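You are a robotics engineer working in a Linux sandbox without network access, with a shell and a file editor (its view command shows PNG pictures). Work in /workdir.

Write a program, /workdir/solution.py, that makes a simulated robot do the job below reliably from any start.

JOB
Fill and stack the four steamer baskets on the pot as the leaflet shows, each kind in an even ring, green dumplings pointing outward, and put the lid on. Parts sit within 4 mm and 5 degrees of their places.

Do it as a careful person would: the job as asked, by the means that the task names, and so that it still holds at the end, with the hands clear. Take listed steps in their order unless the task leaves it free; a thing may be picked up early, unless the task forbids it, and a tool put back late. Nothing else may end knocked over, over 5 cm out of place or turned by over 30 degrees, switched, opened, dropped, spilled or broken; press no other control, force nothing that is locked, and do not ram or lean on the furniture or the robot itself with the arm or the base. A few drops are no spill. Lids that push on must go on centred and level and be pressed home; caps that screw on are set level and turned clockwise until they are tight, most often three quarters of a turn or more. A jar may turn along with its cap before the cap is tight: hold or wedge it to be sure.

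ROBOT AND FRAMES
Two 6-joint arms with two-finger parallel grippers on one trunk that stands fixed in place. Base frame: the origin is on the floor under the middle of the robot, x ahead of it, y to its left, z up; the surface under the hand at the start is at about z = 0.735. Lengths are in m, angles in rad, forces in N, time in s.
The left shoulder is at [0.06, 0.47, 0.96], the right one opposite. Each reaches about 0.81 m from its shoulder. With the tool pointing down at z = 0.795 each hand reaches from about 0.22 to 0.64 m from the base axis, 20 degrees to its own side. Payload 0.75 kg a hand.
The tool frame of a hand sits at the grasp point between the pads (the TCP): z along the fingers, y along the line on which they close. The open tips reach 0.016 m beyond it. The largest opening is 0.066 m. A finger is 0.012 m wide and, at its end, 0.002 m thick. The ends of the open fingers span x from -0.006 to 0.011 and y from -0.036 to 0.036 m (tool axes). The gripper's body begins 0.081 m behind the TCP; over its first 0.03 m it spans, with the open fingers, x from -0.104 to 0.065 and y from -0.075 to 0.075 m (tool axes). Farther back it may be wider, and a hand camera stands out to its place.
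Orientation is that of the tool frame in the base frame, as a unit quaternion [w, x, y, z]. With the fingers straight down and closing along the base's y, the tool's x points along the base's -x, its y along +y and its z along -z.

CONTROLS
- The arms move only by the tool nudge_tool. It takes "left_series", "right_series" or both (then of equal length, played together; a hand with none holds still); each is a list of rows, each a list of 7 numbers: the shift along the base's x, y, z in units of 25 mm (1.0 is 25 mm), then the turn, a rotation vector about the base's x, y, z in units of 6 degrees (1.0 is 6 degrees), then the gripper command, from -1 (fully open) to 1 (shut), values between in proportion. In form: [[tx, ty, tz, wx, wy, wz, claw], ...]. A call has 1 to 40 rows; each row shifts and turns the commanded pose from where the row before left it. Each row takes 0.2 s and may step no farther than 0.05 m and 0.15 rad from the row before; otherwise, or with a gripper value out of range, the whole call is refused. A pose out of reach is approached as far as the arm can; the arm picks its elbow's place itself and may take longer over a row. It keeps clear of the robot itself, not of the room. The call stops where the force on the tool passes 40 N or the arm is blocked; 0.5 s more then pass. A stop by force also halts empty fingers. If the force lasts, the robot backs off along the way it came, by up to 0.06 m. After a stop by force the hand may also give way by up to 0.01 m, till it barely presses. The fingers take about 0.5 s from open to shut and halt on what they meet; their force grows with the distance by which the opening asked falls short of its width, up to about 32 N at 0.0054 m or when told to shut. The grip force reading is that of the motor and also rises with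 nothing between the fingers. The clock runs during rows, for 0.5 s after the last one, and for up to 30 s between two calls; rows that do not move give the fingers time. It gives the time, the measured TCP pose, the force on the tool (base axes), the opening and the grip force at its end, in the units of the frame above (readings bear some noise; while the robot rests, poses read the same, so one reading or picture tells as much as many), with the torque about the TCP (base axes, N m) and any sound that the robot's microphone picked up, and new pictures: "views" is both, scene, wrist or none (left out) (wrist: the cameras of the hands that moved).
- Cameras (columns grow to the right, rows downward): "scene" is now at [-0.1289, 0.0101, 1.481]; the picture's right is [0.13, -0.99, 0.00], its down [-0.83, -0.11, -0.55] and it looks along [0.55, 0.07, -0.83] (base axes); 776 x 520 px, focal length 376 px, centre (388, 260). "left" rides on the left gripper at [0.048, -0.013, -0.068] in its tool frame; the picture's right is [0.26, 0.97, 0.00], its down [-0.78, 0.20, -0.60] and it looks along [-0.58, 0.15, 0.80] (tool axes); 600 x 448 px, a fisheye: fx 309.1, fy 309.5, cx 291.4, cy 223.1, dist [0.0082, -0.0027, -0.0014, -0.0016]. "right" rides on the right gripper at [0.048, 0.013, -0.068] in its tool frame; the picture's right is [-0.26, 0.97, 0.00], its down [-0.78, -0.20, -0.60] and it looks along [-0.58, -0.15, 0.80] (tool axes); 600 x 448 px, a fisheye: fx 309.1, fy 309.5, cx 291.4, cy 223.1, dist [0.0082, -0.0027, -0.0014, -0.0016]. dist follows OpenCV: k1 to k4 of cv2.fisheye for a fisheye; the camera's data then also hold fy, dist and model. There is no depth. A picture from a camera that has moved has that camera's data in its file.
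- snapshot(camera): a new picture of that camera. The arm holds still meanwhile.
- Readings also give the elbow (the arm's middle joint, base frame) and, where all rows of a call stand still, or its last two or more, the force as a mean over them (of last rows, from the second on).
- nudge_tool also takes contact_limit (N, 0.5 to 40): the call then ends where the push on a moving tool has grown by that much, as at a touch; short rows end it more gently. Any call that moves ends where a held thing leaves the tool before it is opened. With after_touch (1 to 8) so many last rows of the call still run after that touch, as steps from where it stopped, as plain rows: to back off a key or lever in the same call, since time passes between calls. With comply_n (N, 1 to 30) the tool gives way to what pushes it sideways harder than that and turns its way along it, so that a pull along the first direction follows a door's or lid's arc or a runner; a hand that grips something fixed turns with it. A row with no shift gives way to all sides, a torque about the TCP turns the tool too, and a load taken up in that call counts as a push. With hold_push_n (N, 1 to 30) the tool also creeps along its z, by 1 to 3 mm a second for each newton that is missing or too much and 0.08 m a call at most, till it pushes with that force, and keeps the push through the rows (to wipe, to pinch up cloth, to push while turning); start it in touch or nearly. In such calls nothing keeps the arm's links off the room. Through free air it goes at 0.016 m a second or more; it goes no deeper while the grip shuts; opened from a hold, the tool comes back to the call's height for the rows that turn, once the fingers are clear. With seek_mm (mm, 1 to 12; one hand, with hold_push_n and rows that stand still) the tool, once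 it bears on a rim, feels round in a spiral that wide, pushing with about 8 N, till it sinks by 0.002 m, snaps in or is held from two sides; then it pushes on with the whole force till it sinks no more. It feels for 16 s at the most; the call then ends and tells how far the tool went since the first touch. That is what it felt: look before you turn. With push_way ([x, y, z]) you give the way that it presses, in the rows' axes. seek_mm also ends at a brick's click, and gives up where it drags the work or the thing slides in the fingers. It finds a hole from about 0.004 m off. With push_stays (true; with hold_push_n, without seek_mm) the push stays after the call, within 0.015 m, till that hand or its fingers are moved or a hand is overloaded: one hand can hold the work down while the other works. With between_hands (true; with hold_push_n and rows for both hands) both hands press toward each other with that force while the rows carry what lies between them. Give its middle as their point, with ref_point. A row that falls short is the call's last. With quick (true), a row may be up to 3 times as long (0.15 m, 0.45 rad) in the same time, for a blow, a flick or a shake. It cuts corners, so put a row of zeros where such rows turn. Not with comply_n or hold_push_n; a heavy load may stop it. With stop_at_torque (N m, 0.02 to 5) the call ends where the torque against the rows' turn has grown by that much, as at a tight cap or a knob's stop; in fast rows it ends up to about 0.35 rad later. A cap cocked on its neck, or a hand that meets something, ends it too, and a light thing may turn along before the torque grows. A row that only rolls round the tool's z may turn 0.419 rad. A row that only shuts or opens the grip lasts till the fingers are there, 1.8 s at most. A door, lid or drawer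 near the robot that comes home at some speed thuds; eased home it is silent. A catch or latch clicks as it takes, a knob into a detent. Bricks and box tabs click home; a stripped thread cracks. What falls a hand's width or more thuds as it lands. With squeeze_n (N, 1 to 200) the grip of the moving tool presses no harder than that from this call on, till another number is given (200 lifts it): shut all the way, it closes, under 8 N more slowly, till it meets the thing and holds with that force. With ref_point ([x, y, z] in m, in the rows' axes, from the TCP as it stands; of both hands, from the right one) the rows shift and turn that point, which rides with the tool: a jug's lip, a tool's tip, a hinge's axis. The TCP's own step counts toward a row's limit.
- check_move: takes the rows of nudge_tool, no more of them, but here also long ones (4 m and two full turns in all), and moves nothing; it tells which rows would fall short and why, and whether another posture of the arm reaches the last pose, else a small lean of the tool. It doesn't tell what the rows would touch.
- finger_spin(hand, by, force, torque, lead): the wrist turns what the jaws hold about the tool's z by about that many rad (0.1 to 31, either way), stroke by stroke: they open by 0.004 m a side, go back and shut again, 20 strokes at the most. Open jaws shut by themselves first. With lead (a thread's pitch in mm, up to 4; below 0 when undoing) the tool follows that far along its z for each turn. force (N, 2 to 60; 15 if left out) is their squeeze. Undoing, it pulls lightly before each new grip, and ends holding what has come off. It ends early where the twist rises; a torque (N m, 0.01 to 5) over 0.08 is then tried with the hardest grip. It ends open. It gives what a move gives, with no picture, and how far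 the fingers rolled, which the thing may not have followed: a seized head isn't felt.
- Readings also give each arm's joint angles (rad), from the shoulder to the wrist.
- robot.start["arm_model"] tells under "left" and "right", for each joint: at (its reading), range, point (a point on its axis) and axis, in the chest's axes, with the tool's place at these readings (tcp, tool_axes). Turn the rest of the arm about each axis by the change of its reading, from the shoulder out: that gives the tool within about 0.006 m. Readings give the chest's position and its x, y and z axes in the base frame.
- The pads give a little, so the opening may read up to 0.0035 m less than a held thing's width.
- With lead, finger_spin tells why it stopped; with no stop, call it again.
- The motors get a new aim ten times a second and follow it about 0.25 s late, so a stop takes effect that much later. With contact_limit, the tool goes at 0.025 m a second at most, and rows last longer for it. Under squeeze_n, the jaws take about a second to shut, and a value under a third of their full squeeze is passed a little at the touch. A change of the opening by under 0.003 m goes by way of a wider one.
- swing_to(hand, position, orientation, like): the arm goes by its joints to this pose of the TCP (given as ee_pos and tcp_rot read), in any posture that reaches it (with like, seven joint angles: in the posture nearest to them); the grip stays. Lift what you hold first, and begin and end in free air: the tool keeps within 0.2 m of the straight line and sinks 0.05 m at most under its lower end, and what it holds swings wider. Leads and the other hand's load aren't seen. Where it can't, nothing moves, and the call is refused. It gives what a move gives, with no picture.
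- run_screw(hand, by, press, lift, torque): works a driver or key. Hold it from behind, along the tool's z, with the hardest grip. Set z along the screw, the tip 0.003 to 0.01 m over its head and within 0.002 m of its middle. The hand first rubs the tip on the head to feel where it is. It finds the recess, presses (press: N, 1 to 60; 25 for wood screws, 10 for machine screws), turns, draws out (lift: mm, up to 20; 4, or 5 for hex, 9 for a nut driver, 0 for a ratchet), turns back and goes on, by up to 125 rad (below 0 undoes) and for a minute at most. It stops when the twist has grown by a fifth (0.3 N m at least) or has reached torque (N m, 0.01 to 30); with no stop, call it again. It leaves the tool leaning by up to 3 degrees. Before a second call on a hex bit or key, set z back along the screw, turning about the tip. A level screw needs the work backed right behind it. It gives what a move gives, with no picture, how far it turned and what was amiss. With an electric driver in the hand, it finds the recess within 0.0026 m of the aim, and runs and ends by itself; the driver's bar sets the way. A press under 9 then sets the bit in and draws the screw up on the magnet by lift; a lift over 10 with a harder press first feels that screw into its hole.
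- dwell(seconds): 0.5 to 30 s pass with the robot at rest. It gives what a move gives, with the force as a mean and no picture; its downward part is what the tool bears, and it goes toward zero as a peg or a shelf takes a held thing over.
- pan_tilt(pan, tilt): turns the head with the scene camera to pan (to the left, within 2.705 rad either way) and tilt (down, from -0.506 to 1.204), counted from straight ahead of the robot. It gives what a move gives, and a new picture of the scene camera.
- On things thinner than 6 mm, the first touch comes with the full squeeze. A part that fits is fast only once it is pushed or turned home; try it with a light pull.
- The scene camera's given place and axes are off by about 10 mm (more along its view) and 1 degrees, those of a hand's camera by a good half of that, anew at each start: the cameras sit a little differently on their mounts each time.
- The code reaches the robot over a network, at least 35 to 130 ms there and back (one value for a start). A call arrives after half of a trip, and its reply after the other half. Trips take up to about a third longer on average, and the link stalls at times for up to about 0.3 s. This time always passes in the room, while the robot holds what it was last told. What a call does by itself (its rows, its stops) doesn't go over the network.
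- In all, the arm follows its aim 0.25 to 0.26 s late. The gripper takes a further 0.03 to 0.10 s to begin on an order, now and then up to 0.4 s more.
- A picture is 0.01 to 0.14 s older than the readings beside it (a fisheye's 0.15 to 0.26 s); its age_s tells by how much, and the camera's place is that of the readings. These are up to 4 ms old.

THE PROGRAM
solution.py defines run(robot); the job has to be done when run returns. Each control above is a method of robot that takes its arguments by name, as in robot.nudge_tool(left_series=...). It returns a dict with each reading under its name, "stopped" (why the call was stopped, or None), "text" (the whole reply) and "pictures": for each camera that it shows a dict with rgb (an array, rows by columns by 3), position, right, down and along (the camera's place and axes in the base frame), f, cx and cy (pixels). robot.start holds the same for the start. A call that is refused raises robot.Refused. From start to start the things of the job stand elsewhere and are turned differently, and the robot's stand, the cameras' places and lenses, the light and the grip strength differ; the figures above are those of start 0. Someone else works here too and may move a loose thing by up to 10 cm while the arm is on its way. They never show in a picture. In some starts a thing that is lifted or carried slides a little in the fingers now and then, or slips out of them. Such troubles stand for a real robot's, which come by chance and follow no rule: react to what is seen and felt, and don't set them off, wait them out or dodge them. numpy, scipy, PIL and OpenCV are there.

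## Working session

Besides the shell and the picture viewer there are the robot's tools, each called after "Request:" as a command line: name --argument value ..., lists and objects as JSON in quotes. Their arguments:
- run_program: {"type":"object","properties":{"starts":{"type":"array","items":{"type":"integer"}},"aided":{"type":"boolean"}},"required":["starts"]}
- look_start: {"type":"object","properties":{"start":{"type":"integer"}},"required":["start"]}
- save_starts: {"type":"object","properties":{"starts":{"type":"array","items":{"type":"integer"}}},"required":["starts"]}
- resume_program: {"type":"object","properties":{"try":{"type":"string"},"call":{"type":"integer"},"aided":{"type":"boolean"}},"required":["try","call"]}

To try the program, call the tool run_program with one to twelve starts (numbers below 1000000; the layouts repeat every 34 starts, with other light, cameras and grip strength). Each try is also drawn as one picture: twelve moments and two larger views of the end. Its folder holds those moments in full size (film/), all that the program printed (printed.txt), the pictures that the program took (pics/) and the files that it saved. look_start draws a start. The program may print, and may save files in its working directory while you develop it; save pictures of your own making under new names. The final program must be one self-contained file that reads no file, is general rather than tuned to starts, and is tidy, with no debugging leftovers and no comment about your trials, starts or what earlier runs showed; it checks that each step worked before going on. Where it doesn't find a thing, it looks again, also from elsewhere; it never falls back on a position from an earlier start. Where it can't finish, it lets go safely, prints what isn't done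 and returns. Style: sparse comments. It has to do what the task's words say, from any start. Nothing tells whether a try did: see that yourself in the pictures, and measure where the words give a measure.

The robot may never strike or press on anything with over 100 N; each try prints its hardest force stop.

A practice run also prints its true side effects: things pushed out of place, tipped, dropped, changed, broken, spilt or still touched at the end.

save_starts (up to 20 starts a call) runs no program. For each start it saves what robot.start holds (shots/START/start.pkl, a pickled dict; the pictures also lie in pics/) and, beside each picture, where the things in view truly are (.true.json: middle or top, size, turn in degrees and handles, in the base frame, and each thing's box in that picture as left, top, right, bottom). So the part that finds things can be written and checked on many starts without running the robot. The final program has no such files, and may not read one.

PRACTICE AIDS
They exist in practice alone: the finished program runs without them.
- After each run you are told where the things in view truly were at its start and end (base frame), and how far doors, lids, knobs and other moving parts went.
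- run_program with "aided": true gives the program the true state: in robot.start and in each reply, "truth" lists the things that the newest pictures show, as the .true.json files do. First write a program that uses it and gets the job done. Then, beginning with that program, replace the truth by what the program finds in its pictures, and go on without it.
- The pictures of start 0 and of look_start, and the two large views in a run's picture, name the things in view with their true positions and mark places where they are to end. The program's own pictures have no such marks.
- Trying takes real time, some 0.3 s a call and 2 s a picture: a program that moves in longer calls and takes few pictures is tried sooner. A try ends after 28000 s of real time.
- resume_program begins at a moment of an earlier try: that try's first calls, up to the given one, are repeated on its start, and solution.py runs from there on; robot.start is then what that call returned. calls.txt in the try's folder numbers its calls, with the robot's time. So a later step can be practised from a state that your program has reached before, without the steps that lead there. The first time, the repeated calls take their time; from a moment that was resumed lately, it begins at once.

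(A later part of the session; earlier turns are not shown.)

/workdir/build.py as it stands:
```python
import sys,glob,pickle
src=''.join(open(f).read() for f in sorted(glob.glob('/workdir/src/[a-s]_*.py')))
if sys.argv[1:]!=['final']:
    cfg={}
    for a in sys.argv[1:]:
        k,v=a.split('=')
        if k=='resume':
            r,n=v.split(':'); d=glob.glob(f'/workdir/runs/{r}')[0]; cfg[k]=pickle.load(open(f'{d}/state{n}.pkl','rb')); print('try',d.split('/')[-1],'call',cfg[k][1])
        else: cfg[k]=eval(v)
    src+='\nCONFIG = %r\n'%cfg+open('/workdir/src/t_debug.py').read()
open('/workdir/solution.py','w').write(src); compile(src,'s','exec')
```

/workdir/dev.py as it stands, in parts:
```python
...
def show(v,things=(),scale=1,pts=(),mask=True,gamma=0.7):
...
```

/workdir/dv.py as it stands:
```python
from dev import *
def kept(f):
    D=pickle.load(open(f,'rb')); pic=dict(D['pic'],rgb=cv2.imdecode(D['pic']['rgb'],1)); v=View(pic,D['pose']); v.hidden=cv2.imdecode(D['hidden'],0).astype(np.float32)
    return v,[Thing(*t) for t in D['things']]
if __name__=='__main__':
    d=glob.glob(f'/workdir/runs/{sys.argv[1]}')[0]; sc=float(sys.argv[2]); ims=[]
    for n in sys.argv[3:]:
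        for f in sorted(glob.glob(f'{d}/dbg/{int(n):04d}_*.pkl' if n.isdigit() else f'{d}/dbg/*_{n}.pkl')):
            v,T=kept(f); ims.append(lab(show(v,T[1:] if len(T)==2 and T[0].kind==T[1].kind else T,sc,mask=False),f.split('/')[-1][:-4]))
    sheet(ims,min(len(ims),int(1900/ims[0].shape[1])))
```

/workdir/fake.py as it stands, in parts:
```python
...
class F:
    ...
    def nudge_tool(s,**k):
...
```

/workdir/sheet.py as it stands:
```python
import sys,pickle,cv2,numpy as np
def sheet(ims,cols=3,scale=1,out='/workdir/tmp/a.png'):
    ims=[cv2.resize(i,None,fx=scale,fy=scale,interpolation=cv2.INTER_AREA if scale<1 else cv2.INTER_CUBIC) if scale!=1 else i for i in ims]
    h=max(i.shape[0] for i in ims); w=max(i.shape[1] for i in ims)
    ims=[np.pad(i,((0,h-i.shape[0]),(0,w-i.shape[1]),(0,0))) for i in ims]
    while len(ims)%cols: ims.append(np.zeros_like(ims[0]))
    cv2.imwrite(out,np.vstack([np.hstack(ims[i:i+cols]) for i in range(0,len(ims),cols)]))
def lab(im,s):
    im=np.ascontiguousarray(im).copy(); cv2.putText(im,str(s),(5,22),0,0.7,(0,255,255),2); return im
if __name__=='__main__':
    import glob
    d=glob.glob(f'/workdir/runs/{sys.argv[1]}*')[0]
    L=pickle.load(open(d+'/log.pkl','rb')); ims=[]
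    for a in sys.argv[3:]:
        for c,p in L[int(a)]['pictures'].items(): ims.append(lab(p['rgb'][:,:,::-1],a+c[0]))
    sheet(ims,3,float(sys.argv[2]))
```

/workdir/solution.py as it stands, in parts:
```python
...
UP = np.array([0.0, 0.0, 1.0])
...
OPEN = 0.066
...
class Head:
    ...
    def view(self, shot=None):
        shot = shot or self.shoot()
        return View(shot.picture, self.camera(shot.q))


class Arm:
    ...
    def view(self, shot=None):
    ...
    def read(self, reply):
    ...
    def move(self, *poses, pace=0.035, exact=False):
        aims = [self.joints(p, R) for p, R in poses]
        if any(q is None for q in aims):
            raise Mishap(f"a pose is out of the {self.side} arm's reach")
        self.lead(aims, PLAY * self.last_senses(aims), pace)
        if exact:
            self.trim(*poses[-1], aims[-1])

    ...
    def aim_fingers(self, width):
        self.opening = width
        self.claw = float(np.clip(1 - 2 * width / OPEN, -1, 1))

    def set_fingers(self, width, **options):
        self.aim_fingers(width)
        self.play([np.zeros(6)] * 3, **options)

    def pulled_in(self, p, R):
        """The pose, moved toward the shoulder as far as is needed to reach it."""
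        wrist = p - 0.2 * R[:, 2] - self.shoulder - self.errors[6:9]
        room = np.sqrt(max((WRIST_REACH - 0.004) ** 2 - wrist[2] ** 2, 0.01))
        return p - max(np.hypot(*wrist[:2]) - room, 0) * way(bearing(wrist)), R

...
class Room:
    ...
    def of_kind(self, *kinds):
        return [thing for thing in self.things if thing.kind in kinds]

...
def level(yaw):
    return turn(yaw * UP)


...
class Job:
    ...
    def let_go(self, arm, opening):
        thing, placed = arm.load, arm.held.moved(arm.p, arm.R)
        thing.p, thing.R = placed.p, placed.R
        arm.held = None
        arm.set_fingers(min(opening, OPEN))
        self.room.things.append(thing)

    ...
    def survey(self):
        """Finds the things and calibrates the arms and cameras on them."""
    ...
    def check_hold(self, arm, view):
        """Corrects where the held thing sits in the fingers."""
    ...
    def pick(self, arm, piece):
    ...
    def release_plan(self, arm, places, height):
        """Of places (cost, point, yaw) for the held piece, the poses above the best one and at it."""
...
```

```bash
cd /workdir; cut -c1-150 runs/016_start0/trace.txt | sed 's/q4,5,6//' | head -52; tail -n +32 runs/016_start0/calls.txt | head -40 | tr '\n' ';'; ls runs/016_start0/pics | head -20 | tr '\n' ' '
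```

```text
     0 c32 pick r cone(387.7 -149.1 747.0 y0.0 t0.0)
    86 c33   mv r n1 to 388.7 -147.4 823.0 err[-2.8 0.9 -1.8] rot0.4 F[-4 -4 1] w58.0 [-0.0 1.0 -0.2] calls1
    86 c34   fit v34 cone q1.00 s1.00 d[1.5 -1.0 0.2] t0.0
    90 c37   mv r n2 to 390.2 -148.4 767.2 err[-0.5 -0.6 -1.2] rot0.2 F[-3 -2 2] w58.0 [-0.0 0.9 -0.2] calls3
    90 c37   take r cone(389.2 -150.2 747.2 y60.0 t0.0) 0.029 0.042 4
    93 c38     -> width 36.4 force 4.3
    95 c39   mv r n1 to 390.2 -148.4 823.2 err[-2.4 -1.2 -1.8] rot0.8 F[1 1 -5] w36.4 [-0.0 1.0 -0.2] calls1
    95 c40 check_hold r v40
    95 c40   fit v40 cone q0.16 s0.69 d[0.4 1.1 -0.0] t1.3
    95 c40   fit v40 cone q0.52 s0.88 d[-2.7 1.5 -15.0] t3.4
    95 c40   -> 2.9 3.0 34.1 rot[0.4 -4.5 -0.0] was 3.0 0.0 19.1
    96 c41 mv r n2 to 394.5 -147.1 781.7 err[-1.1 -1.4 -0.0] rot0.3 F[-0 0 2] w36.4 [-0.1 1.0 -0.2] calls1
    96 c41 let_go r 0.052
    98 c43 mv r n1 to 394.5 -147.1 811.7 err[1.1 2.7 -0.1] rot0.4 F[-0 -0 -4] w52.5 [-0.0 1.1 -0.2] calls1
    98 c43 pick r cone(412.7 -210.8 747.0 y0.0 t0.0)
   100 c44   mv r n1 to 413.7 -209.1 823.0 err[-0.9 -0.6 1.1] rot0.3 F[6 5 -2] w58.5 [-0.0 1.0 -0.4] calls1
   100 c45   fit v45 cone q1.00 s1.00 d[1.4 -1.6 0.3] t0.0
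   110 c52   mv r n2 to 414.2 -210.4 767.3 err[0.7 -0.4 -1.1] rot1.5 F[1 0 2] w58.3 [0.0 0.8 -0.9] calls7
   110 c52   take r cone(414.2 -212.4 747.3 y90.0 t0.0) 0.029 0.042 7
   112 c53     !! stopped in row 1 (right hand): the held thing left the tool; the commanded pose is now the measured one | 
   113 c54     EXC Mishap('the right hand missed the cone')
   113 c54   EXC Mishap('the right hand missed the cone')
   114 c55 mv r n1 to 413.5 -208.6 830.5 err[-0.8 -0.8 -1.2] rot0.2 F[0 1 -4] w42.4 [0.0 1.0 -0.9] calls1
   114 c55 pick r cone(413.2 -290.9 746.9 y0.0 t0.0)
   116 c56   mv r n1 to 413.7 -288.9 822.9 err[0.7 -1.4 -0.8] rot0.4 F[6 3 -2] w58.3 [-0.0 0.9 -0.8] calls1
   116 c57   fit v57 cone q1.00 s1.00 d[1.3 -2.1 0.3] t0.0
   120 c60   mv r n2 to 415.0 -291.1 767.2 err[0.7 -0.2 0.7] rot0.2 F[-0 -0 -1] w58.3 [-0.0 0.7 -0.8] calls3
   120 c60   take r cone(414.5 -293.0 747.2 y75.0 t0.0) 0.029 0.042 10
   125 c62     EXC Mishap('the right hand missed the cone')
   125 c62   EXC Mishap('the right hand missed the cone')
   126 c63 mv r n1 to 414.9 -290.7 828.1 err[0.7 0.7 0.3] rot0.6 F[-0 1 -3] w42.0 [-0.0 0.9 -0.8] calls1
   126 c63 pick r cone(413.3 -370.9 746.9 y0.0 t0.0)
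   128 c64   mv r n1 to 414.3 -369.2 822.9 err[-0.1 0.6 0.1] rot0.6 F[5 1 -2] w58.0 [-0.0 0.8 -0.7] calls1
   128 c65   fit v65 cone q1.00 s1.00 d[1.1 -1.2 0.5] t0.0
   131 c67   mv r n2 to 415.4 -370.4 767.4 err[-0.1 0.2 -0.4] rot0.5 F[-2 -0 1] w58.0 [-0.0 0.7 -0.8] calls2
   131 c67   take r cone(414.4 -372.1 747.4 y60.0 t0.0) 0.029 0.042 14
   133 c68     -> width 37.6 force 12.4
   135 c69   mv r n1 to 415.4 -370.4 823.4 err[2.2 -1.0 0.3] rot0.4 F[-0 -1 -3] w37.6 [-0.0 0.8 -0.7] calls1
   135 c70 check_hold r v70
   135 c70   fit v70 cone q0.96 s0.72 d[0.3 -0.2 1.8] t1.2
   135 c70   fit v70 cone q0.96 s0.72 d[0.2 -0.2 1.7] t1.8
   135 c70   -> 1.9 -0.3 17.9 rot[-0.1 0.8 -0.0] was 1.9 0.0 19.7
   136 c71 mv r n2 to 414.9 -370.7 766.1 err[-1.5 1.1 1.0] rot0.4 F[-1 0 9] w37.6 [-0.0 0.6 -0.8] calls1
   136 c71 let_go r 0.054
   140 c73 mv r n1 to 414.9 -370.7 796.1 err[0.9 0.1 -1.5] rot0.3 F[-1 -1 -3] w53.6 [0.0 0.7 -0.8] calls1
   140 c73 pick r dumpling(494.0 -131.7 746.9 y7.7 t0.0)
   144 c74   mv r n3 to 496.0 -131.4 822.9 err[-2.1 -1.5 -2.2] rot0.7 F[-8 -6 1] w46.8 [-0.0 1.3 0.6] calls1
   144 c75   fit v75 dumpling q1.00 s1.00 d[0.2 0.6 0.1] t0.0
   152 c82   mv r n2 to 496.1 -130.8 767.0 err[0.9 0.3 -1.5] rot0.8 F[0 0 -0] w46.8 [-0.0 1.1 0.6] calls7
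   152 c82   take r dumpling(494.2 -131.1 747.0 y7.8 t0.0) 0.018 0.048 7
   154 c83     -> width 26.2 force 5.2
   156 c84   mv r n1 to 496.1 -130.8 823.0 err[-1.5 -0.9 -5.9] rot1.0 F[-0 0 -4] w26.2 [-0.0 1.3 0.5] calls1
32 82.2 s nudge_tool;33 86.1 s nudge_tool;34 86.1 s snapshot;35 88.4 s nudge_tool;36 89.3 s nudge_tool;37 90.3 s nudge_tool;38 92.8 s nudge_tool;39 94.6 s nudge_tool;40 94.6 s snapshot;41 96.0 s nudge_tool;42 97.4 s nudge_tool;43 98.5 s nudge_tool;44 100.3 s nudge_tool;45 100.4 s snapshot;46 103.8 s nudge_tool;47 104.8 s nudge_tool;48 105.7 s nudge_tool;49 106.7 s nudge_tool;50 107.6 s nudge_tool;51 108.5 s nudge_tool;52 109.5 s nudge_tool;53 111.9 s nudge_tool;54 113.2 s nudge_tool;55 114.4 s nudge_tool;56 116.2 s nudge_tool;57 116.3 s snapshot;58 118.3 s nudge_tool;59 119.3 s nudge_tool;60 120.2 s nudge_tool;61 123.4 s nudge_tool;62 124.7 s nudge_tool;63 125.9 s nudge_tool;64 127.7 s nudge_tool;65 127.7 s snapshot;66 130.0 s nudge_tool;67 130.9 s nudge_tool;68 133.1 s nudge_tool;69 134.8 s nudge_tool;70 134.8 s snapshot;71 136.4 s nudge_tool;045_right.json 045_right.png 053_right.json 053_right.png 059_right.json 059_right.png 073_right.json 073_right.png 083_right.json 083_right.png 089_right.json 089_right.png 095_right.json 095_right.png 106_right.json 106_right.png 112_right.json 112_right.png 120_right.json 120_right.png 
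```

```bash
cd /workdir; grep -n '!!' runs/016_start0/trace.txt | cut -c1-220; python3 - <<'E'
from dv import *
d='runs/016_start0/dbg/'; ims=[]
for n in (34,40,45,57,65,70):
    f=glob.glob(d+'%04d_*'%n)[0]; v,T=kept(f); ims.append(lab(show(v,T[1:] if n in(34,45) else [],1.5,mask=False)[:480,150:750],str(n)))
sheet(ims,3)
E
```

```text
20:   112 c53     !! stopped in row 1 (right hand): the held thing left the tool; the commanded pose is now the measured one | 
93:   211 c120     !! stopped in row 1 (right hand): the force on the tool passed its limit at 42 N (the readings are from after the stop); the commanded pose is now the measured one | 
```

View /workdir/tmp/a.png

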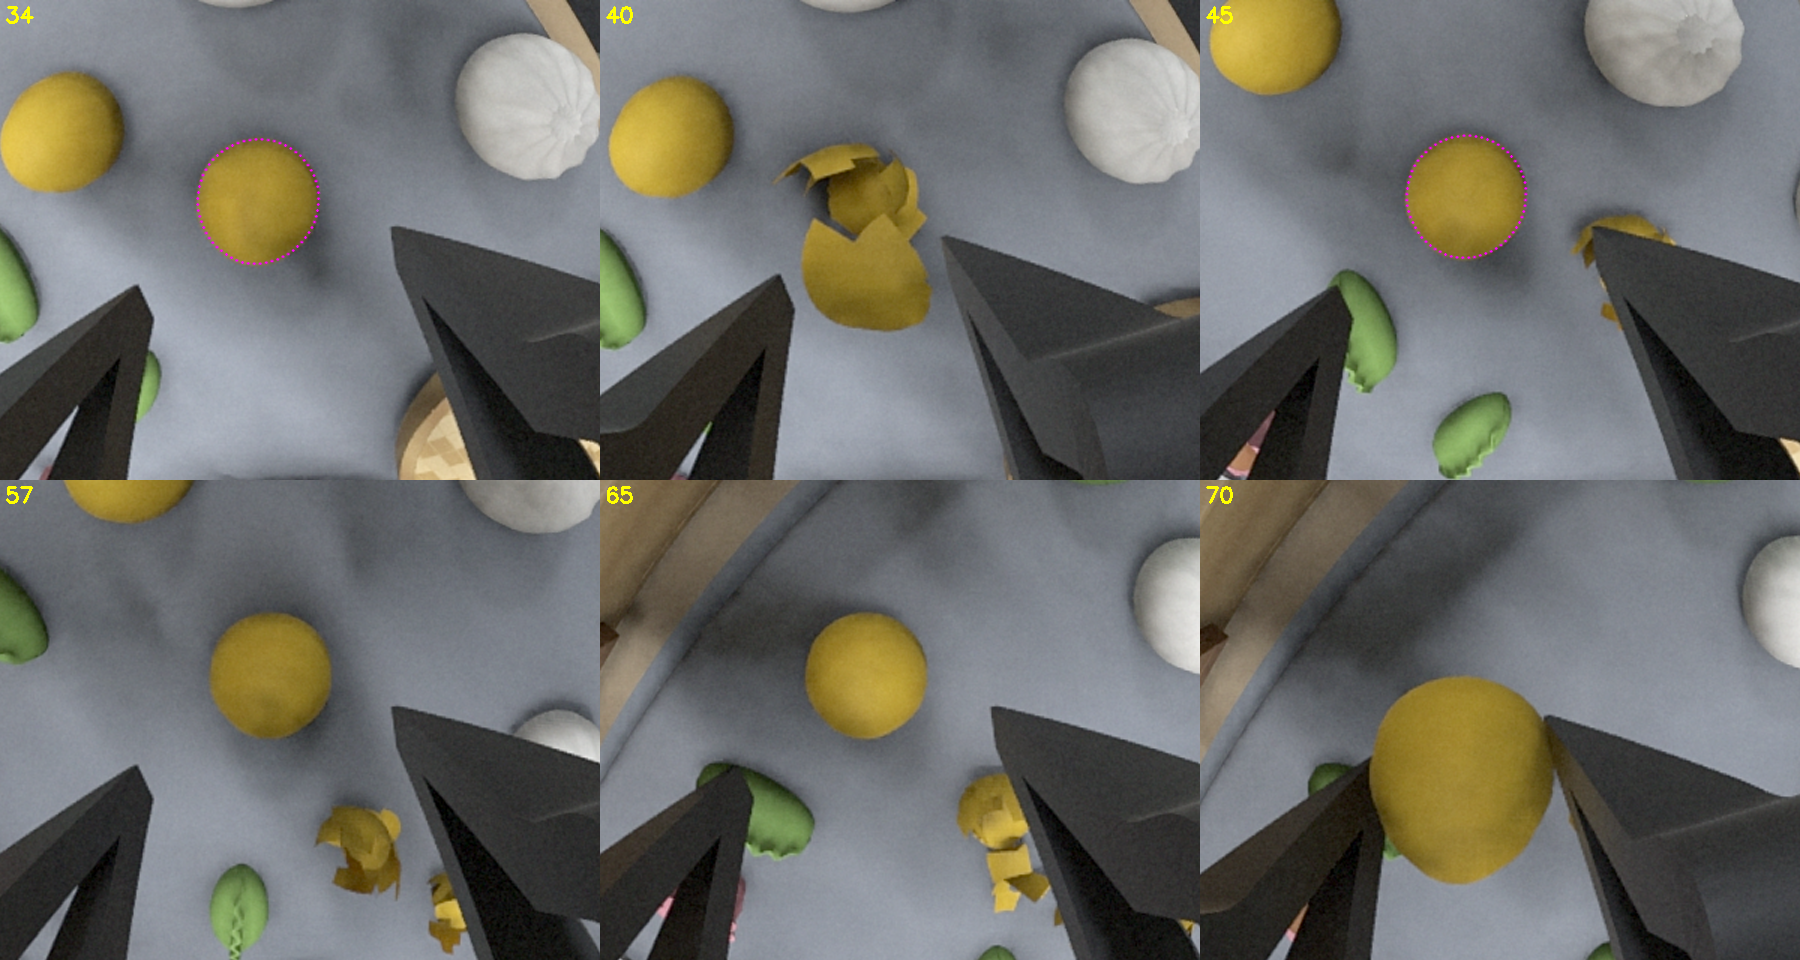

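```bash
cd /workdir; sed -n 84,100p runs/016_start0/trace.txt | cut -c1-150; python3 build.py resume=015_start0:1 exp=1; cat >> solution.py <<'E'
def experiment(job):
    global SQUEEZE
    for kind,forces in (('cone',(1,2,3,1.5)),):
        for piece,F in zip(sorted(job.room.of_kind(kind),key=lambda t:-t.p[1]),forces):
            SQUEEZE=F; arm=job.right
            try:
                job.pick(arm,piece); w=arm.width; g=_T['reply']['right_grip_force']
                v=arm.view(); job.check_hold(arm,v); print(_T['reply']['text'][:0],end='')
                p=piece.p; above,pose=job.release_plan(arm,[(0,p,piece.yaw)],0.03); arm.move(above,pose,pace=0.02); job.let_go(arm,arm.width+0.016); arm.move(above)
                print(kind,F,(p*1000).round()[:2],round(w*1000,1),g)
            except Mishap as e: print(kind,F,e); arm.move(arm.pulled_in(arm.p+0.06*UP,arm.R))
E
```

```text
   189 c107   -> 3.0 -0.1 18.5 rot[-0.1 -1.1 0.1] was 2.4 0.0 19.7
   191 c108 mv r n2 to 484.3 -368.1 766.3 err[4.7 0.9 4.1] rot1.0 F[0 -0 3] w26.0 q4,5,6[0.0 0.8 1.6] calls1
   191 c108 let_go r 0.042
   193 c110 mv r n1 to 484.3 -368.1 796.3 err[-1.1 0.1 -2.0] rot0.4 F[4 0 -4] w41.8 q4,5,6[0.0 0.9 1.6] calls1
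   193 c110 pick r dumpling(303.8 -380.8 747.0 y165.8 t0.0)
   202 c111   mv r n3 to 301.9 -380.3 823.0 err[-3.1 -0.7 2.2] rot0.6 F[5 2 -2] w46.9 q4,5,6[-0.0 0.7 -2.5] calls1
   202 c112   fit v112 dumpling q1.00 s1.00 d[0.0 -1.0 0.3] t0.0
   210 c119   mv r n2 to 301.9 -381.2 767.3 err[-2.1 -0.9 0.2] rot1.3 F[-9 -2 20] w47.9 q4,5,6[-0.0 0.4 -2.5] calls7
   210 c119   take r dumpling(303.9 -381.7 747.3 y166.5 t0.0) 0.018 0.048 20
   211 c120     !! stopped in row 1 (right hand): the force on the tool passed its limit at 42 N (the readings are from after the stop); the commanded
   211 c120     -> width 25.8 force 18.5
   213 c121   mv r n1 to 301.9 -381.2 823.3 err[-4.3 -2.7 0.2] rot0.5 F[-1 -0 -5] w25.8 q4,5,6[-0.0 0.7 -2.5] calls1
   213 c122 check_hold r v122
   213 c122   fit v122 dumpling q0.96 s0.72 d[1.9 -0.2 1.5] t2.4
   213 c122   fit v122 dumpling q0.96 s0.72 d[1.6 -0.1 1.2] t4.7
   213 c122   -> 4.1 -0.2 18.9 rot[-0.1 -1.0 -1.7] was 2.2 0.0 20.5
   215 c123 mv r n2 to 299.3 -381.0 766.8 err[-1.0 -0.6 0.5] rot0.5 F[-2 -2 25] w25.8 q4,5,6[-0.0 0.4 -2.5] calls1
try 015_start0 call 32
```

Request:
resume_program --try "015_start0" --call 32 --aided true

```text
start 0: the program ran to its end; ended at 139 s after 40 calls; force stops 0; side effects: st corn0 broken; st corn3 broken; picture: runs/017_start0/film.png
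truly, at the start (base frame, m): steamer pot middle [0.542, 0.025, 0.784], turned -90.0 degrees; bamboo steamer basket middle [0.378, 0.387, 0.774], turned -90.0 degrees; frozen white bun middle [0.31, -0.122, 0.763], turned -3.0 degrees; frozen white bun middle [0.34, -0.215, 0.763], turned -9.0 degrees; frozen white bun middle [0.318, -0.324, 0.763], turned -83.0 degrees; bamboo steamer basket middle [0.378, 0.207, 0.774], turned -53.0 degrees; frozen yellow corn cone middle [0.395, -0.153, 0.764], turned -81.0 degrees; frozen yellow corn cone middle [0.42, -0.215, 0.764], turned -2.0 degrees; frozen yellow corn cone middle [0.42, -0.295, 0.764], turned -9.0 degrees; frozen yellow corn cone middle [0.42, -0.375, 0.764], turned -3.0 degrees; bamboo steamer basket middle [0.604, 0.42, 0.774], turned -166.0 degrees; frozen green dumpling middle [0.5, -0.135, 0.761], turned 8.0 degrees; frozen green dumpling middle [0.489, -0.206, 0.761], turned -126.0 degrees; frozen green dumpling middle [0.309, -0.383, 0.761], turned -13.0 degrees; frozen green dumpling middle [0.488, -0.368, 0.761], turned 101.0 degrees; bamboo steamer basket middle [0.556, 0.207, 0.774], turned 21.0 degrees
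truly, at the end (base frame, m): steamer pot middle [0.542, 0.025, 0.784], turned -90.0 degrees; bamboo steamer basket middle [0.378, 0.387, 0.774], turned -90.0 degrees; frozen white bun middle [0.31, -0.122, 0.763], turned -3.0 degrees; frozen white bun middle [0.34, -0.215, 0.763], turned -9.0 degrees; frozen white bun middle [0.318, -0.324, 0.763], turned -83.0 degrees; bamboo steamer basket middle [0.378, 0.207, 0.774], turned -53.0 degrees; frozen yellow corn cone middle [-8.549, -1.653, -59.983], turned -81.0 degrees; frozen yellow corn cone middle [0.42, -0.215, 0.764], turned -2.0 degrees; frozen yellow corn cone middle [0.424, -0.293, 0.764], turned -9.0 degrees; frozen yellow corn cone middle [-8.551, 1.347, -59.983], turned -3.0 degrees; bamboo steamer basket middle [0.604, 0.42, 0.774], turned -166.0 degrees; frozen green dumpling middle [0.5, -0.135, 0.761], turned 8.0 degrees; frozen green dumpling middle [0.489, -0.206, 0.761], turned -126.0 degrees; frozen green dumpling middle [0.309, -0.383, 0.761], turned -13.0 degrees; frozen green dumpling middle [0.488, -0.368, 0.761], turned 101.0 degrees; bamboo steamer basket middle [0.556, 0.207, 0.774], turned 21.0 degrees
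cone 1 the right hand missed the cone
cone 2 [ 414. -212.] 38.1 4.7
cone 3 [ 415. -293.] 37.8 5.1
cone 1.5 the right hand missed the cone
```

```bash
cd /workdir; cut -c1-170 runs/017_start0/trace.txt | sed 's/q4,5,6//' | grep -v "fit v"; sed -n 33,60p runs/017_start0/calls.txt | tr '\n' ';'
```

```text
     0 c32 pick r cone(387.7 -149.1 747.0 y0.0 t0.0)
    86 c33   mv r n1 to 388.7 -147.4 823.0 err[-2.8 0.9 -1.8] rot0.4 F[-4 -4 1] w58.0 [-0.0 1.0 -0.2] calls1
    92 c39   mv r n2 to 390.2 -148.4 767.2 err[0.0 -0.3 -0.6] rot0.3 F[2 2 0] w58.0 [-0.0 0.9 -0.2] calls5
    92 c39   take r cone(389.2 -150.2 747.2 y60.0 t0.0) 0.029 0.042 1
    95 c40     !! stopped in row 3 (right hand): the held thing left the tool; the commanded pose is now the measured one | 
    96 c41     EXC Mishap('the right hand missed the cone')
    96 c41   EXC Mishap('the right hand missed the cone')
    98 c42 mv r n1 to 392.2 -147.5 829.5 err[-1.0 -1.4 -2.5] rot0.4 F[-0 -0 -4] w42.6 [-0.0 1.0 -0.3] calls1
    98 c42 pick r cone(412.7 -210.8 747.0 y0.0 t0.0)
    99 c43   mv r n1 to 413.7 -209.1 823.0 err[0.3 -2.2 0.3] rot0.6 F[6 4 -2] w58.7 [-0.0 1.0 -0.4] calls1
   104 c47   mv r n2 to 414.1 -210.3 767.3 err[0.4 -0.1 0.3] rot0.4 F[-1 -0 0] w58.7 [-0.0 0.8 -0.9] calls3
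   104 c47   take r cone(414.1 -212.3 747.3 y90.0 t0.0) 0.029 0.042 2
   107 c48     -> width 38.1 force 4.7
   108 c49   mv r n1 to 414.1 -210.3 823.3 err[-0.0 0.7 -0.2] rot0.3 F[0 0 -4] w38.1 [-0.0 1.0 -0.9] calls1
   108 c50 check_hold r v50
   108 c50   -> 2.9 -0.2 19.4 rot[-0.1 0.6 -0.0] was 2.9 0.0 20.5
   110 c51 mv r n2 to 413.7 -209.6 767.4 err[-0.9 -0.6 0.5] rot0.5 F[-1 -1 4] w38.1 [-0.0 0.8 -0.9] calls1
   110 c51 let_go r 0.054
   114 c53 mv r n1 to 413.7 -209.6 797.4 err[1.1 -0.4 -1.1] rot0.3 F[-1 1 -3] w54.1 [-0.0 0.9 -0.9] calls1
   114 c53 pick r cone(413.2 -290.9 746.9 y0.0 t0.0)
   115 c54   mv r n1 to 413.7 -288.9 822.9 err[-1.3 -0.6 0.9] rot0.3 F[6 2 -2] w58.0 [-0.0 0.9 -0.8] calls1
   119 c58   mv r n2 to 415.1 -290.7 767.4 err[0.2 -0.2 0.9] rot0.9 F[3 2 -2] w58.0 [-0.0 0.7 -0.8] calls3
   119 c58   take r cone(414.6 -292.6 747.4 y75.0 t0.0) 0.029 0.042 3
   122 c59     -> width 37.8 force 4.5
   124 c60   mv r n1 to 415.1 -290.7 823.4 err[-0.3 -0.4 0.6] rot0.3 F[3 2 -4] w37.8 [-0.0 0.9 -0.8] calls1
   124 c61 check_hold r v61
   124 c61   -> 0.6 -0.3 19.2 rot[-0.0 0.5 -0.0] was 0.1 0.0 20.6
   125 c62 mv r n2 to 414.7 -291.9 767.2 err[2.9 1.7 1.1] rot0.7 F[-1 -0 3] w37.8 [-0.0 0.7 -0.8] calls1
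   125 c62 let_go r 0.054
   128 c64 mv r n1 to 414.7 -291.9 797.2 err[-2.0 -1.4 -0.6] rot0.7 F[1 -0 -4] w53.9 [-0.0 0.8 -0.8] calls1
   128 c64 pick r cone(413.3 -370.9 746.9 y0.0 t0.0)
   130 c65   mv r n1 to 414.3 -369.2 822.9 err[-0.1 -0.5 1.2] rot0.3 F[6 3 -2] w58.8 [-0.0 0.8 -0.7] calls1
   134 c69   mv r n2 to 415.9 -370.4 767.4 err[-0.5 -0.1 -0.4] rot0.2 F[0 0 -0] w58.8 [-0.0 0.7 -0.7] calls3
   134 c69   take r cone(414.9 -372.1 747.4 y60.0 t0.0) 0.029 0.042 1.500
   136 c70     !! stopped in row 3 (right hand): the held thing left the tool; the commanded pose is now the measured one | 
   138 c71     EXC Mishap('the right hand missed the cone')
   138 c71   EXC Mishap('the right hand missed the cone')
   139 c72 mv r n1 to 414.6 -370.1 827.3 err[-0.8 0.2 -0.9] rot0.5 F[-0 0 -4] w42.1 [-0.0 0.8 -0.8] calls1
33 86.1 s nudge_tool;34 86.1 s snapshot;35 88.4 s nudge_tool;36 89.4 s nudge_tool;37 90.3 s nudge_tool;38 91.3 s nudge_tool;39 92.2 s nudge_tool;40 95.3 s nudge_tool;41 96.4 s nudge_tool;42 97.5 s nudge_tool;43 98.8 s nudge_tool;44 98.8 s snapshot;45 102.3 s nudge_tool;46 103.3 s nudge_tool;47 104.2 s nudge_tool;48 106.8 s nudge_tool;49 108.5 s nudge_tool;50 108.6 s snapshot;51 110.2 s nudge_tool;52 112.3 s nudge_tool;53 113.5 s nudge_tool;54 115.3 s nudge_tool;55 115.3 s snapshot;56 117.4 s nudge_tool;57 118.4 s nudge_tool;58 119.3 s nudge_tool;59 121.9 s nudge_tool;60 123.6 s nudge_tool;
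```

```bash
cd /workdir; python3 build.py resume=015_start0:1 exp=1; cat >> solution.py <<'E'
class Done(Exception): pass
def experiment(job):
    arm=job.right
    def close(w,sq):
        arm.set_fingers(w,squeeze_n=sq); r=_T['reply']; return '%.1f/%.1f'%(arm.width*1000,r['right_grip_force']),arm.width<0.035 or r['stopped']
    plans=[[(w/1000,200) for w in np.arange(38.5,33,-0.3)],[(0.0,2.5)]*12,[(w/1000,200) for w in np.arange(38.4,33,-0.3)],[(0.037,3)]*12]
    for piece,plan in zip(sorted(job.room.of_kind('cone'),key=lambda t:-t.p[1]),plans):
        def take(*a):
            out=[]
            for w,sq in plan:
                arm.set_fingers(0.043,squeeze_n=200)
                s,broke=close(w,sq); out.append('%.1f:%s'%(w*1000,s))
                if broke: out.append('BROKE'); break
            print(plan[0][1],' '.join(out)); arm.set_fingers(0.055,squeeze_n=200); raise Done
        job.take=take
        try: job.pick(arm,piece)
        except Done: arm.move((arm.p+0.06*UP,arm.R))
E
```

```text
try 015_start0 call 32
```

Request:
resume_program --try "015_start0" --call 32 --aided true

```text
start 0: the program ran to its end; ended at 219 s after 99 calls; force stops 0; side effects: st corn0 broken; st corn1 broken; st corn2 broken; st corn3 broken; picture: runs/018_start0/film.png
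truly, at the start (base frame, m): steamer pot middle [0.542, 0.025, 0.784], turned -90.0 degrees; bamboo steamer basket middle [0.378, 0.387, 0.774], turned -90.0 degrees; frozen white bun middle [0.31, -0.122, 0.763], turned -3.0 degrees; frozen white bun middle [0.34, -0.215, 0.763], turned -9.0 degrees; frozen white bun middle [0.318, -0.324, 0.763], turned -83.0 degrees; bamboo steamer basket middle [0.378, 0.207, 0.774], turned -53.0 degrees; frozen yellow corn cone middle [0.395, -0.153, 0.764], turned -81.0 degrees; frozen yellow corn cone middle [0.42, -0.215, 0.764], turned -2.0 degrees; frozen yellow corn cone middle [0.42, -0.295, 0.764], turned -9.0 degrees; frozen yellow corn cone middle [0.42, -0.375, 0.764], turned -3.0 degrees; bamboo steamer basket middle [0.604, 0.42, 0.774], turned -166.0 degrees; frozen green dumpling middle [0.5, -0.135, 0.761], turned 8.0 degrees; frozen green dumpling middle [0.489, -0.206, 0.761], turned -126.0 degrees; frozen green dumpling middle [0.309, -0.383, 0.761], turned -13.0 degrees; frozen green dumpling middle [0.488, -0.368, 0.761], turned 101.0 degrees; bamboo steamer basket middle [0.556, 0.207, 0.774], turned 21.0 degrees
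truly, at the end (base frame, m): steamer pot middle [0.542, 0.025, 0.784], turned -90.0 degrees; bamboo steamer basket middle [0.378, 0.387, 0.774], turned -90.0 degrees; frozen white bun middle [0.31, -0.122, 0.763], turned -3.0 degrees; frozen white bun middle [0.34, -0.215, 0.763], turned -9.0 degrees; frozen white bun middle [0.318, -0.324, 0.763], turned -83.0 degrees; bamboo steamer basket middle [0.378, 0.207, 0.774], turned -53.0 degrees; frozen yellow corn cone middle [-8.55, -1.653, -59.983], turned -79.0 degrees; frozen yellow corn cone middle [-8.55, -0.653, -59.983], turned -3.0 degrees; frozen yellow corn cone middle [-8.55, 0.347, -59.983], turned -9.0 degrees; frozen yellow corn cone middle [0.422, -0.376, 0.764], turned -1.0 degrees; bamboo steamer basket middle [0.604, 0.42, 0.774], turned -166.0 degrees; frozen green dumpling middle [0.5, -0.135, 0.761], turned 8.0 degrees; frozen green dumpling middle [0.489, -0.206, 0.761], turned -126.0 degrees; frozen green dumpling middle [0.309, -0.383, 0.761], turned -13.0 degrees; frozen green dumpling middle [0.488, -0.368, 0.761], turned 101.0 degrees; bamboo steamer basket middle [0.556, 0.207, 0.774], turned 21.0 degrees
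200 38.5:38.2/0.5 38.2:38.2/0.4 37.9:38.2/0.0 37.6:37.8/1.2 37.3:37.6/1.8 37.0:37.5/2.8 36.7:37.5/2.8 36.4:39.6/0.0 BROKE
2.5 0.0:26.2/0.0 BROKE
200 38.4:38.5/0.2 38.1:38.2/1.4 37.8:37.6/0.0 37.5:37.6/0.1 37.2:37.6/0.0 36.9:36.6/0.0 36.6:36.6/0.0 36.3:36.6/0.1 36.0:35.5/0.1 35.7:35.5/0.1 35.4:35.5/0.1 35.1:35.5/0.0 34.8:34.7/0.0 BROKE
3 37.0:38.1/3.9 37.0:38.1/4.0 37.0:38.1/3.6 37.0:38.2/3.6 37.0:38.2/3.6 37.0:38.2/3.6 37.0:38.2/3.4 37.0:38.2/4.0 37.0:38.2/3.9 37.0:38.2/3.6 37.0:38.2/3.5 37.0:38.2/3.8
```

```bash
cd /workdir; python3 build.py exp=1; cat >> solution.py <<'E'
class Done(Exception): pass
def experiment(job):
    job.survey(); arm=job.right; rng=np.random.default_rng(0)
    def close(w,sq):
        arm.set_fingers(w,squeeze_n=sq); r=_T['reply']; return '%.1f/%.1f'%(arm.width*1000,r['right_grip_force']),arm.width<0.035 or r['stopped'] or (w<0.0372 and r['right_grip_force']<0.3)
    plans=[[(w/1000,7.5) for w in np.arange(37.6,34,-0.3)],[(0.037,3)]*10,[(0.0364,2)]*10,[(0.037,2)]*10]
    for piece,plan in zip(sorted(job.room.of_kind('cone'),key=lambda t:-t.p[1]),plans):
        def take(*a):
            out=[]; p,R=arm.p,arm.R
            for k,(w,sq) in enumerate(plan):
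                s,broke=close(w,sq); out.append(('%.1f:'%(w*1000) if sq>7 else '')+s)
                arm.set_fingers(0.047)
                if broke: out.append('BROKE'); break
                arm.move((p+R[:,1]*0.001*(-1)**k,level(0.07*k)@R))
            print(plan[0],' '.join(out)); arm.set_fingers(0.055); raise Done
        job.take=take
        try: job.pick(arm,piece)
        except Done: arm.move((arm.p+0.06*UP,arm.R))
E
```

```text
(no output)
```

Request:
run_program --starts '[0,9]' --aided true

```text
start 0: the program ran to its end; ended at 158 s after 81 calls; force stops 0; side effects: st corn0 broken; st corn1 broken; st corn2 broken; st corn3 broken; picture: runs/019_start0/film.png
truly, at the start (base frame, m): steamer pot middle [0.542, 0.025, 0.784], turned -90.0 degrees; bamboo steamer basket middle [0.378, 0.387, 0.774], turned -90.0 degrees; frozen white bun middle [0.31, -0.122, 0.763], turned -3.0 degrees; frozen white bun middle [0.34, -0.215, 0.763], turned -9.0 degrees; frozen white bun middle [0.318, -0.324, 0.763], turned -83.0 degrees; bamboo steamer basket middle [0.378, 0.207, 0.774], turned -53.0 degrees; frozen yellow corn cone middle [0.395, -0.153, 0.764], turned -81.0 degrees; frozen yellow corn cone middle [0.42, -0.215, 0.764], turned -2.0 degrees; frozen yellow corn cone middle [0.42, -0.295, 0.764], turned -9.0 degrees; frozen yellow corn cone middle [0.42, -0.375, 0.764], turned -3.0 degrees; bamboo steamer basket middle [0.604, 0.42, 0.774], turned -166.0 degrees; frozen green dumpling middle [0.5, -0.135, 0.761], turned 8.0 degrees; frozen green dumpling middle [0.489, -0.206, 0.761], turned -126.0 degrees; frozen green dumpling middle [0.309, -0.383, 0.761], turned -13.0 degrees; frozen green dumpling middle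 [0.488, -0.368, 0.761], turned 101.0 degrees; bamboo steamer basket middle [0.556, 0.207, 0.774], turned 21.0 degrees
truly, at the end (base frame, m): steamer pot middle [0.542, 0.025, 0.784], turned -90.0 degrees; bamboo steamer basket middle [0.378, 0.387, 0.774], turned -90.0 degrees; frozen white bun middle [0.31, -0.122, 0.763], turned -3.0 degrees; frozen white bun middle [0.34, -0.215, 0.763], turned -9.0 degrees; frozen white bun middle [0.318, -0.324, 0.763], turned -83.0 degrees; bamboo steamer basket middle [0.378, 0.207, 0.774], turned -53.0 degrees; frozen yellow corn cone middle [-8.549, -1.653, -59.983], turned -81.0 degrees; frozen yellow corn cone middle [-8.55, -0.653, -59.983], turned -2.0 degrees; frozen yellow corn cone middle [-8.55, 0.347, -59.983], turned -10.0 degrees; frozen yellow corn cone middle [0.42, -0.375, 0.764], turned -2.0 degrees; bamboo steamer basket middle [0.604, 0.42, 0.774], turned -166.0 degrees; frozen green dumpling middle [0.5, -0.135, 0.761], turned 8.0 degrees; frozen green dumpling middle [0.489, -0.206, 0.761], turned -126.0 degrees; frozen green dumpling middle [0.309, -0.383, 0.761], turned -13.0 degrees; frozen green dumpling middle [0.488, -0.368, 0.761], turned 101.0 degrees; bamboo steamer basket middle [0.556, 0.207, 0.774], turned 21.0 degrees
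(np.float64(0.0376), 7.5) 37.6:40.0/0.1 37.3:34.9/23.6 BROKE
(0.037, 3) 36.9/0.0 BROKE
(0.0364, 2) 37.9/3.6 37.9/3.2 38.1/3.7 38.5/1.4 36.7/0.0 BROKE
(0.037, 2) 40.4/0.0 BROKE

start 9: the program ran to its end; ended at 190 s after 100 calls; force stops 0; side effects: st corn0 broken; st corn1 broken; st corn2 broken; st corn3 broken; picture: runs/019_start9/film.png
truly, at the start (base frame, m): steamer pot middle [0.542, 0.125, 0.784], turned -90.0 degrees; bamboo steamer basket middle [0.358, 0.588, 0.773], turned -37.0 degrees; frozen white bun middle [0.296, -0.032, 0.763], turned 101.0 degrees; frozen white bun middle [0.312, -0.118, 0.763], turned 110.0 degrees; frozen white bun middle [0.34, -0.195, 0.763], turned -5.0 degrees; bamboo steamer basket middle [0.378, 0.307, 0.774], turned -53.0 degrees; frozen yellow corn cone middle [0.376, -0.013, 0.764], turned -36.0 degrees; frozen yellow corn cone middle [0.42, -0.115, 0.764], turned -3.0 degrees; frozen yellow corn cone middle [0.42, -0.195, 0.764], turned -9.0 degrees; frozen yellow corn cone middle [0.42, -0.275, 0.764], turned -3.0 degrees; bamboo steamer basket middle [0.621, 0.549, 0.774], turned 116.0 degrees; frozen green dumpling middle [0.477, -0.08, 0.761], turned -102.0 degrees; frozen green dumpling middle [0.303, -0.29, 0.761], turned 98.0 degrees; frozen green dumpling middle [0.586, -0.113, 0.761], turned -62.0 degrees; frozen green dumpling middle [0.51, -0.237, 0.761], turned 77.0 degrees; bamboo steamer basket middle [0.556, 0.307, 0.774], turned 21.0 degrees
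truly, at the end (base frame, m): steamer pot middle [0.542, 0.125, 0.784], turned -90.0 degrees; bamboo steamer basket middle [0.358, 0.588, 0.773], turned -37.0 degrees; frozen white bun middle [0.296, -0.032, 0.763], turned 101.0 degrees; frozen white bun middle [0.312, -0.118, 0.763], turned 110.0 degrees; frozen white bun middle [0.34, -0.195, 0.763], turned -5.0 degrees; bamboo steamer basket middle [0.378, 0.307, 0.774], turned -53.0 degrees; frozen yellow corn cone middle [-8.55, -1.55, -59.983], turned -37.0 degrees; frozen yellow corn cone middle [-8.55, -0.55, -59.983], turned -3.0 degrees; frozen yellow corn cone middle [-8.55, 0.45, -59.983], turned -10.0 degrees; frozen yellow corn cone middle [0.419, -0.275, 0.764], turned 0.0 degrees; bamboo steamer basket middle [0.621, 0.549, 0.774], turned 116.0 degrees; frozen green dumpling middle [0.477, -0.08, 0.761], turned -102.0 degrees; frozen green dumpling middle [0.303, -0.29, 0.761], turned 98.0 degrees; frozen green dumpling middle [0.586, -0.113, 0.761], turned -62.0 degrees; frozen green dumpling middle [0.51, -0.237, 0.761], turned 77.0 degrees; bamboo steamer basket middle [0.556, 0.307, 0.774], turned 21.0 degrees
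(np.float64(0.0376), 7.5) 37.6:35.3/0.0 37.3:41.2/1.8 37.0:37.2/2.0 36.7:40.9/0.1 BROKE
(0.037, 3) 36.9/0.1 BROKE
(0.0364, 2) 37.8/2.9 36.0/0.1 BROKE
(0.037, 2) 37.8/1.5 37.5/2.1 37.2/2.4 38.1/2.7 37.8/2.9 38.1/3.7 38.1/3.0 46.2/0.1 BROKE
```

```bash
cd /workdir; python3 build.py resume=015_start0:1 exp=1; cat >> solution.py <<'E'
class Done(Exception): pass
def experiment(job):
    arm=job.right; said=[]
    def ramp(a,b,step,jiggle):
        ws=np.linspace(a,b,int(round(abs(a-b)/step))+1)[1:]; t=_T['t']
        rows=[[0,0,jiggle*(-1)**k,0,0,0,float(1-2*w/1000/OPEN)] for k,w in enumerate(list(ws)+[b,b])]
        r=job.robot.nudge_tool(right_series=rows); arm.read(r); arm.aim_fingers(b/1000)
        broke=r['stopped'] or (b<37.1 and r['right_grip_force']<0.3)
        if broke and not said: said.append(1); print(r['text'][:900])
        return '%.1f:%.1f/%.1f(%+.1fs)'%(b,arm.width*1000,r['right_grip_force'],r['t']-t-0.2*len(rows)),broke
    for piece,(step,jiggle) in zip(sorted(job.room.of_kind('cone'),key=lambda t:-t.p[1]),[(0.25,0),(0.25,0.004),(0.6,0.004)]):
        def take(*a):
            out=[]
            for b in np.arange(37.4,32,-0.4):
                arm.set_fingers(0.042)
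                s,broke=ramp(42,b,step,jiggle); out.append(s)
                if broke: out.append('BROKE'); break
            print(step,jiggle,' '.join(out)); arm.set_fingers(0.055); raise Done
        job.take=take
        try: job.pick(arm,piece)
        except Done: arm.move((arm.p+0.06*UP,arm.R))
E
```

```text
try 015_start0 call 32
```

Request:
resume_program --try "015_start0" --call 32 --aided true

```text
start 0: the program ran to its end; ended at 245 s after 56 calls; force stops 0; side effects: st corn0 broken; st corn1 broken; st corn2 broken; picture: runs/020_start0/film.png
truly, at the start (base frame, m): steamer pot middle [0.542, 0.025, 0.784], turned -90.0 degrees; bamboo steamer basket middle [0.378, 0.387, 0.774], turned -90.0 degrees; frozen white bun middle [0.31, -0.122, 0.763], turned -3.0 degrees; frozen white bun middle [0.34, -0.215, 0.763], turned -9.0 degrees; frozen white bun middle [0.318, -0.324, 0.763], turned -83.0 degrees; bamboo steamer basket middle [0.378, 0.207, 0.774], turned -53.0 degrees; frozen yellow corn cone middle [0.395, -0.153, 0.764], turned -81.0 degrees; frozen yellow corn cone middle [0.42, -0.215, 0.764], turned -2.0 degrees; frozen yellow corn cone middle [0.42, -0.295, 0.764], turned -9.0 degrees; frozen yellow corn cone middle [0.42, -0.375, 0.764], turned -3.0 degrees; bamboo steamer basket middle [0.604, 0.42, 0.774], turned -166.0 degrees; frozen green dumpling middle [0.5, -0.135, 0.761], turned 8.0 degrees; frozen green dumpling middle [0.489, -0.206, 0.761], turned -126.0 degrees; frozen green dumpling middle [0.309, -0.383, 0.761], turned -13.0 degrees; frozen green dumpling middle [0.488, -0.368, 0.761], turned 101.0 degrees; bamboo steamer basket middle [0.556, 0.207, 0.774], turned 21.0 degrees
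truly, at the end (base frame, m): steamer pot middle [0.542, 0.025, 0.784], turned -90.0 degrees; bamboo steamer basket middle [0.378, 0.387, 0.774], turned -90.0 degrees; frozen white bun middle [0.31, -0.122, 0.763], turned -3.0 degrees; frozen white bun middle [0.34, -0.215, 0.763], turned -9.0 degrees; frozen white bun middle [0.318, -0.324, 0.763], turned -83.0 degrees; bamboo steamer basket middle [0.378, 0.207, 0.774], turned -53.0 degrees; frozen yellow corn cone middle [-8.549, -1.653, -59.983], turned -80.0 degrees; frozen yellow corn cone middle [-8.55, -0.653, -59.983], turned -2.0 degrees; frozen yellow corn cone middle [-8.55, 0.347, -59.983], turned -9.0 degrees; frozen yellow corn cone middle [0.42, -0.375, 0.764], turned -3.0 degrees; bamboo steamer basket middle [0.604, 0.42, 0.774], turned -166.0 degrees; frozen green dumpling middle [0.5, -0.135, 0.761], turned 8.0 degrees; frozen green dumpling middle [0.489, -0.206, 0.761], turned -126.0 degrees; frozen green dumpling middle [0.309, -0.383, 0.761], turned -13.0 degrees; frozen green dumpling middle [0.488, -0.368, 0.761], turned 101.0 degrees; bamboo steamer basket middle [0.556, 0.207, 0.774], turned 21.0 degrees
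t: 204.4
left_ee_pos: [0.3308, 0.5617, 1.1035]
left_tcp_rot: [0.003, 0.001, 1.0, -0.003]
left_force: [0.5, 0.0, 0.2]
left_mean force: [0.05, -0.03, -0.01]
left_wrist_torque: [-0.01, 0.0, 0.04]
left_gripper_width: 0.066
left_grip_force: 0.0
left_joint angles: [-0.332, -0.237, 0.0, 1.682, 0.005, 1.695, -0.332]
left_elbow: [0.0481, 0.466, 1.2657]
right_ee_pos: [0.4003, -0.145, 0.7635]
right_tcp_rot: [0.014, -0.497, 0.868, -0.006]
right_force: [0.3, 0.2, 0.4]
right_mean force: [-0.03, -0.1, 0.06]
right_wrist_torque: [-0.14, 0.08, -0.01]
right_gripper_width: 0.0327
right_grip_force: 0.1
right_joint angles: [0.771, 0.682, 0.0, 1.583, -0.026, 0.853, -0.253]
right_elbow: [0.2291, -0.306, 1.155]
right joints allow a turn about the tool's z of: [3.316, -2.793]
chest position: [0.0002, -0.0, 0.9599]
chest axes: [[1.0, 0.0, 0.0], [0.0, 1.0, 0.0], [0.0, 0.0, 1.0]]
head pan, tilt: [0.119, 0.918]
0.25 0 37.4:37.9/0.6(+1.5s) 37.0:36.4/29.1(+0.7s) 36.6:37.4/4.3(+0.9s) 36.2:36.4/31.4(+1.4s) 35.8:37.0/6.6(+0.6s) 35.4:37.0/9.4(+0.5s) 35.0:36.7/12.7(+1.0s) 34.6:36.7/12.7(+1.0s) 34.2:36.7/15.4(+1.1s) 33.8:36.7/15.7(+1.0s) 33.4:36.6/19.7(+5.8s) 33.0:36.6/18.9(+0.7s) 32.6:32.7/0.1(+1.0s) BROKE
0.25 0.004 37.4:37.2/0.1(+0.8s) 37.0:36.7/0.1(+0.5s) BROKE
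0.6 0.004 37.4:37.4/0.0(+1.5s) 37.0:36.6/0.2(+0.8s) BROKE
```

```bash
cd /workdir; ls runs/020_start0/film; sed -n 33,90p runs/020_start0/calls.txt | sed 's/ s nudge_tool//' | tr '\n' ';'; python3 - <<'E'
from dev import *
import os
fs=sorted(glob.glob('runs/020_start0/film/*'))[:12]
ims=[lab(cv2.resize(cv2.imread(f)[200:330,440:640],None,fx=2.3,fy=2.3,interpolation=cv2.INTER_CUBIC),os.path.basename(f)) for f in fs]
sheet(ims,4)
E
```

```text
00_81s.png
01_98s.png
02_104s.png
03_119s.png
04_134s.png
05_143s.png
06_160s.png
07_169s.png
08_194s.png
09_218s.png
10_231s.png
11_245s.png
33 86.1;34 86.1 s snapshot;35 88.4;36 89.3;37 90.3;38 91.3;39 92.7;40 98.2;41 99.4;42 104.5;43 105.8;44 111.5;45 112.8;46 119.2;47 120.6;48 126.6;49 128.0;50 134.1;51 135.6;52 142.6;53 143.8;54 151.2;55 152.5;56 160.2;57 161.3;58 169.3;59 170.6;60 183.6;61 185.8;62 194.1;63 195.4;64 204.4;65 205.7;66 206.9;67 208.7;68 208.8 s snapshot;69 211.0;70 212.0;71 213.3;72 218.1;73 219.2;74 224.1;75 225.5;76 226.6;77 228.5;78 228.5 s snapshot;79 230.6;80 231.6;81 232.5;82 233.4;83 234.8;84 238.3;85 239.6;86 242.4;87 243.7;88 244.8;
```

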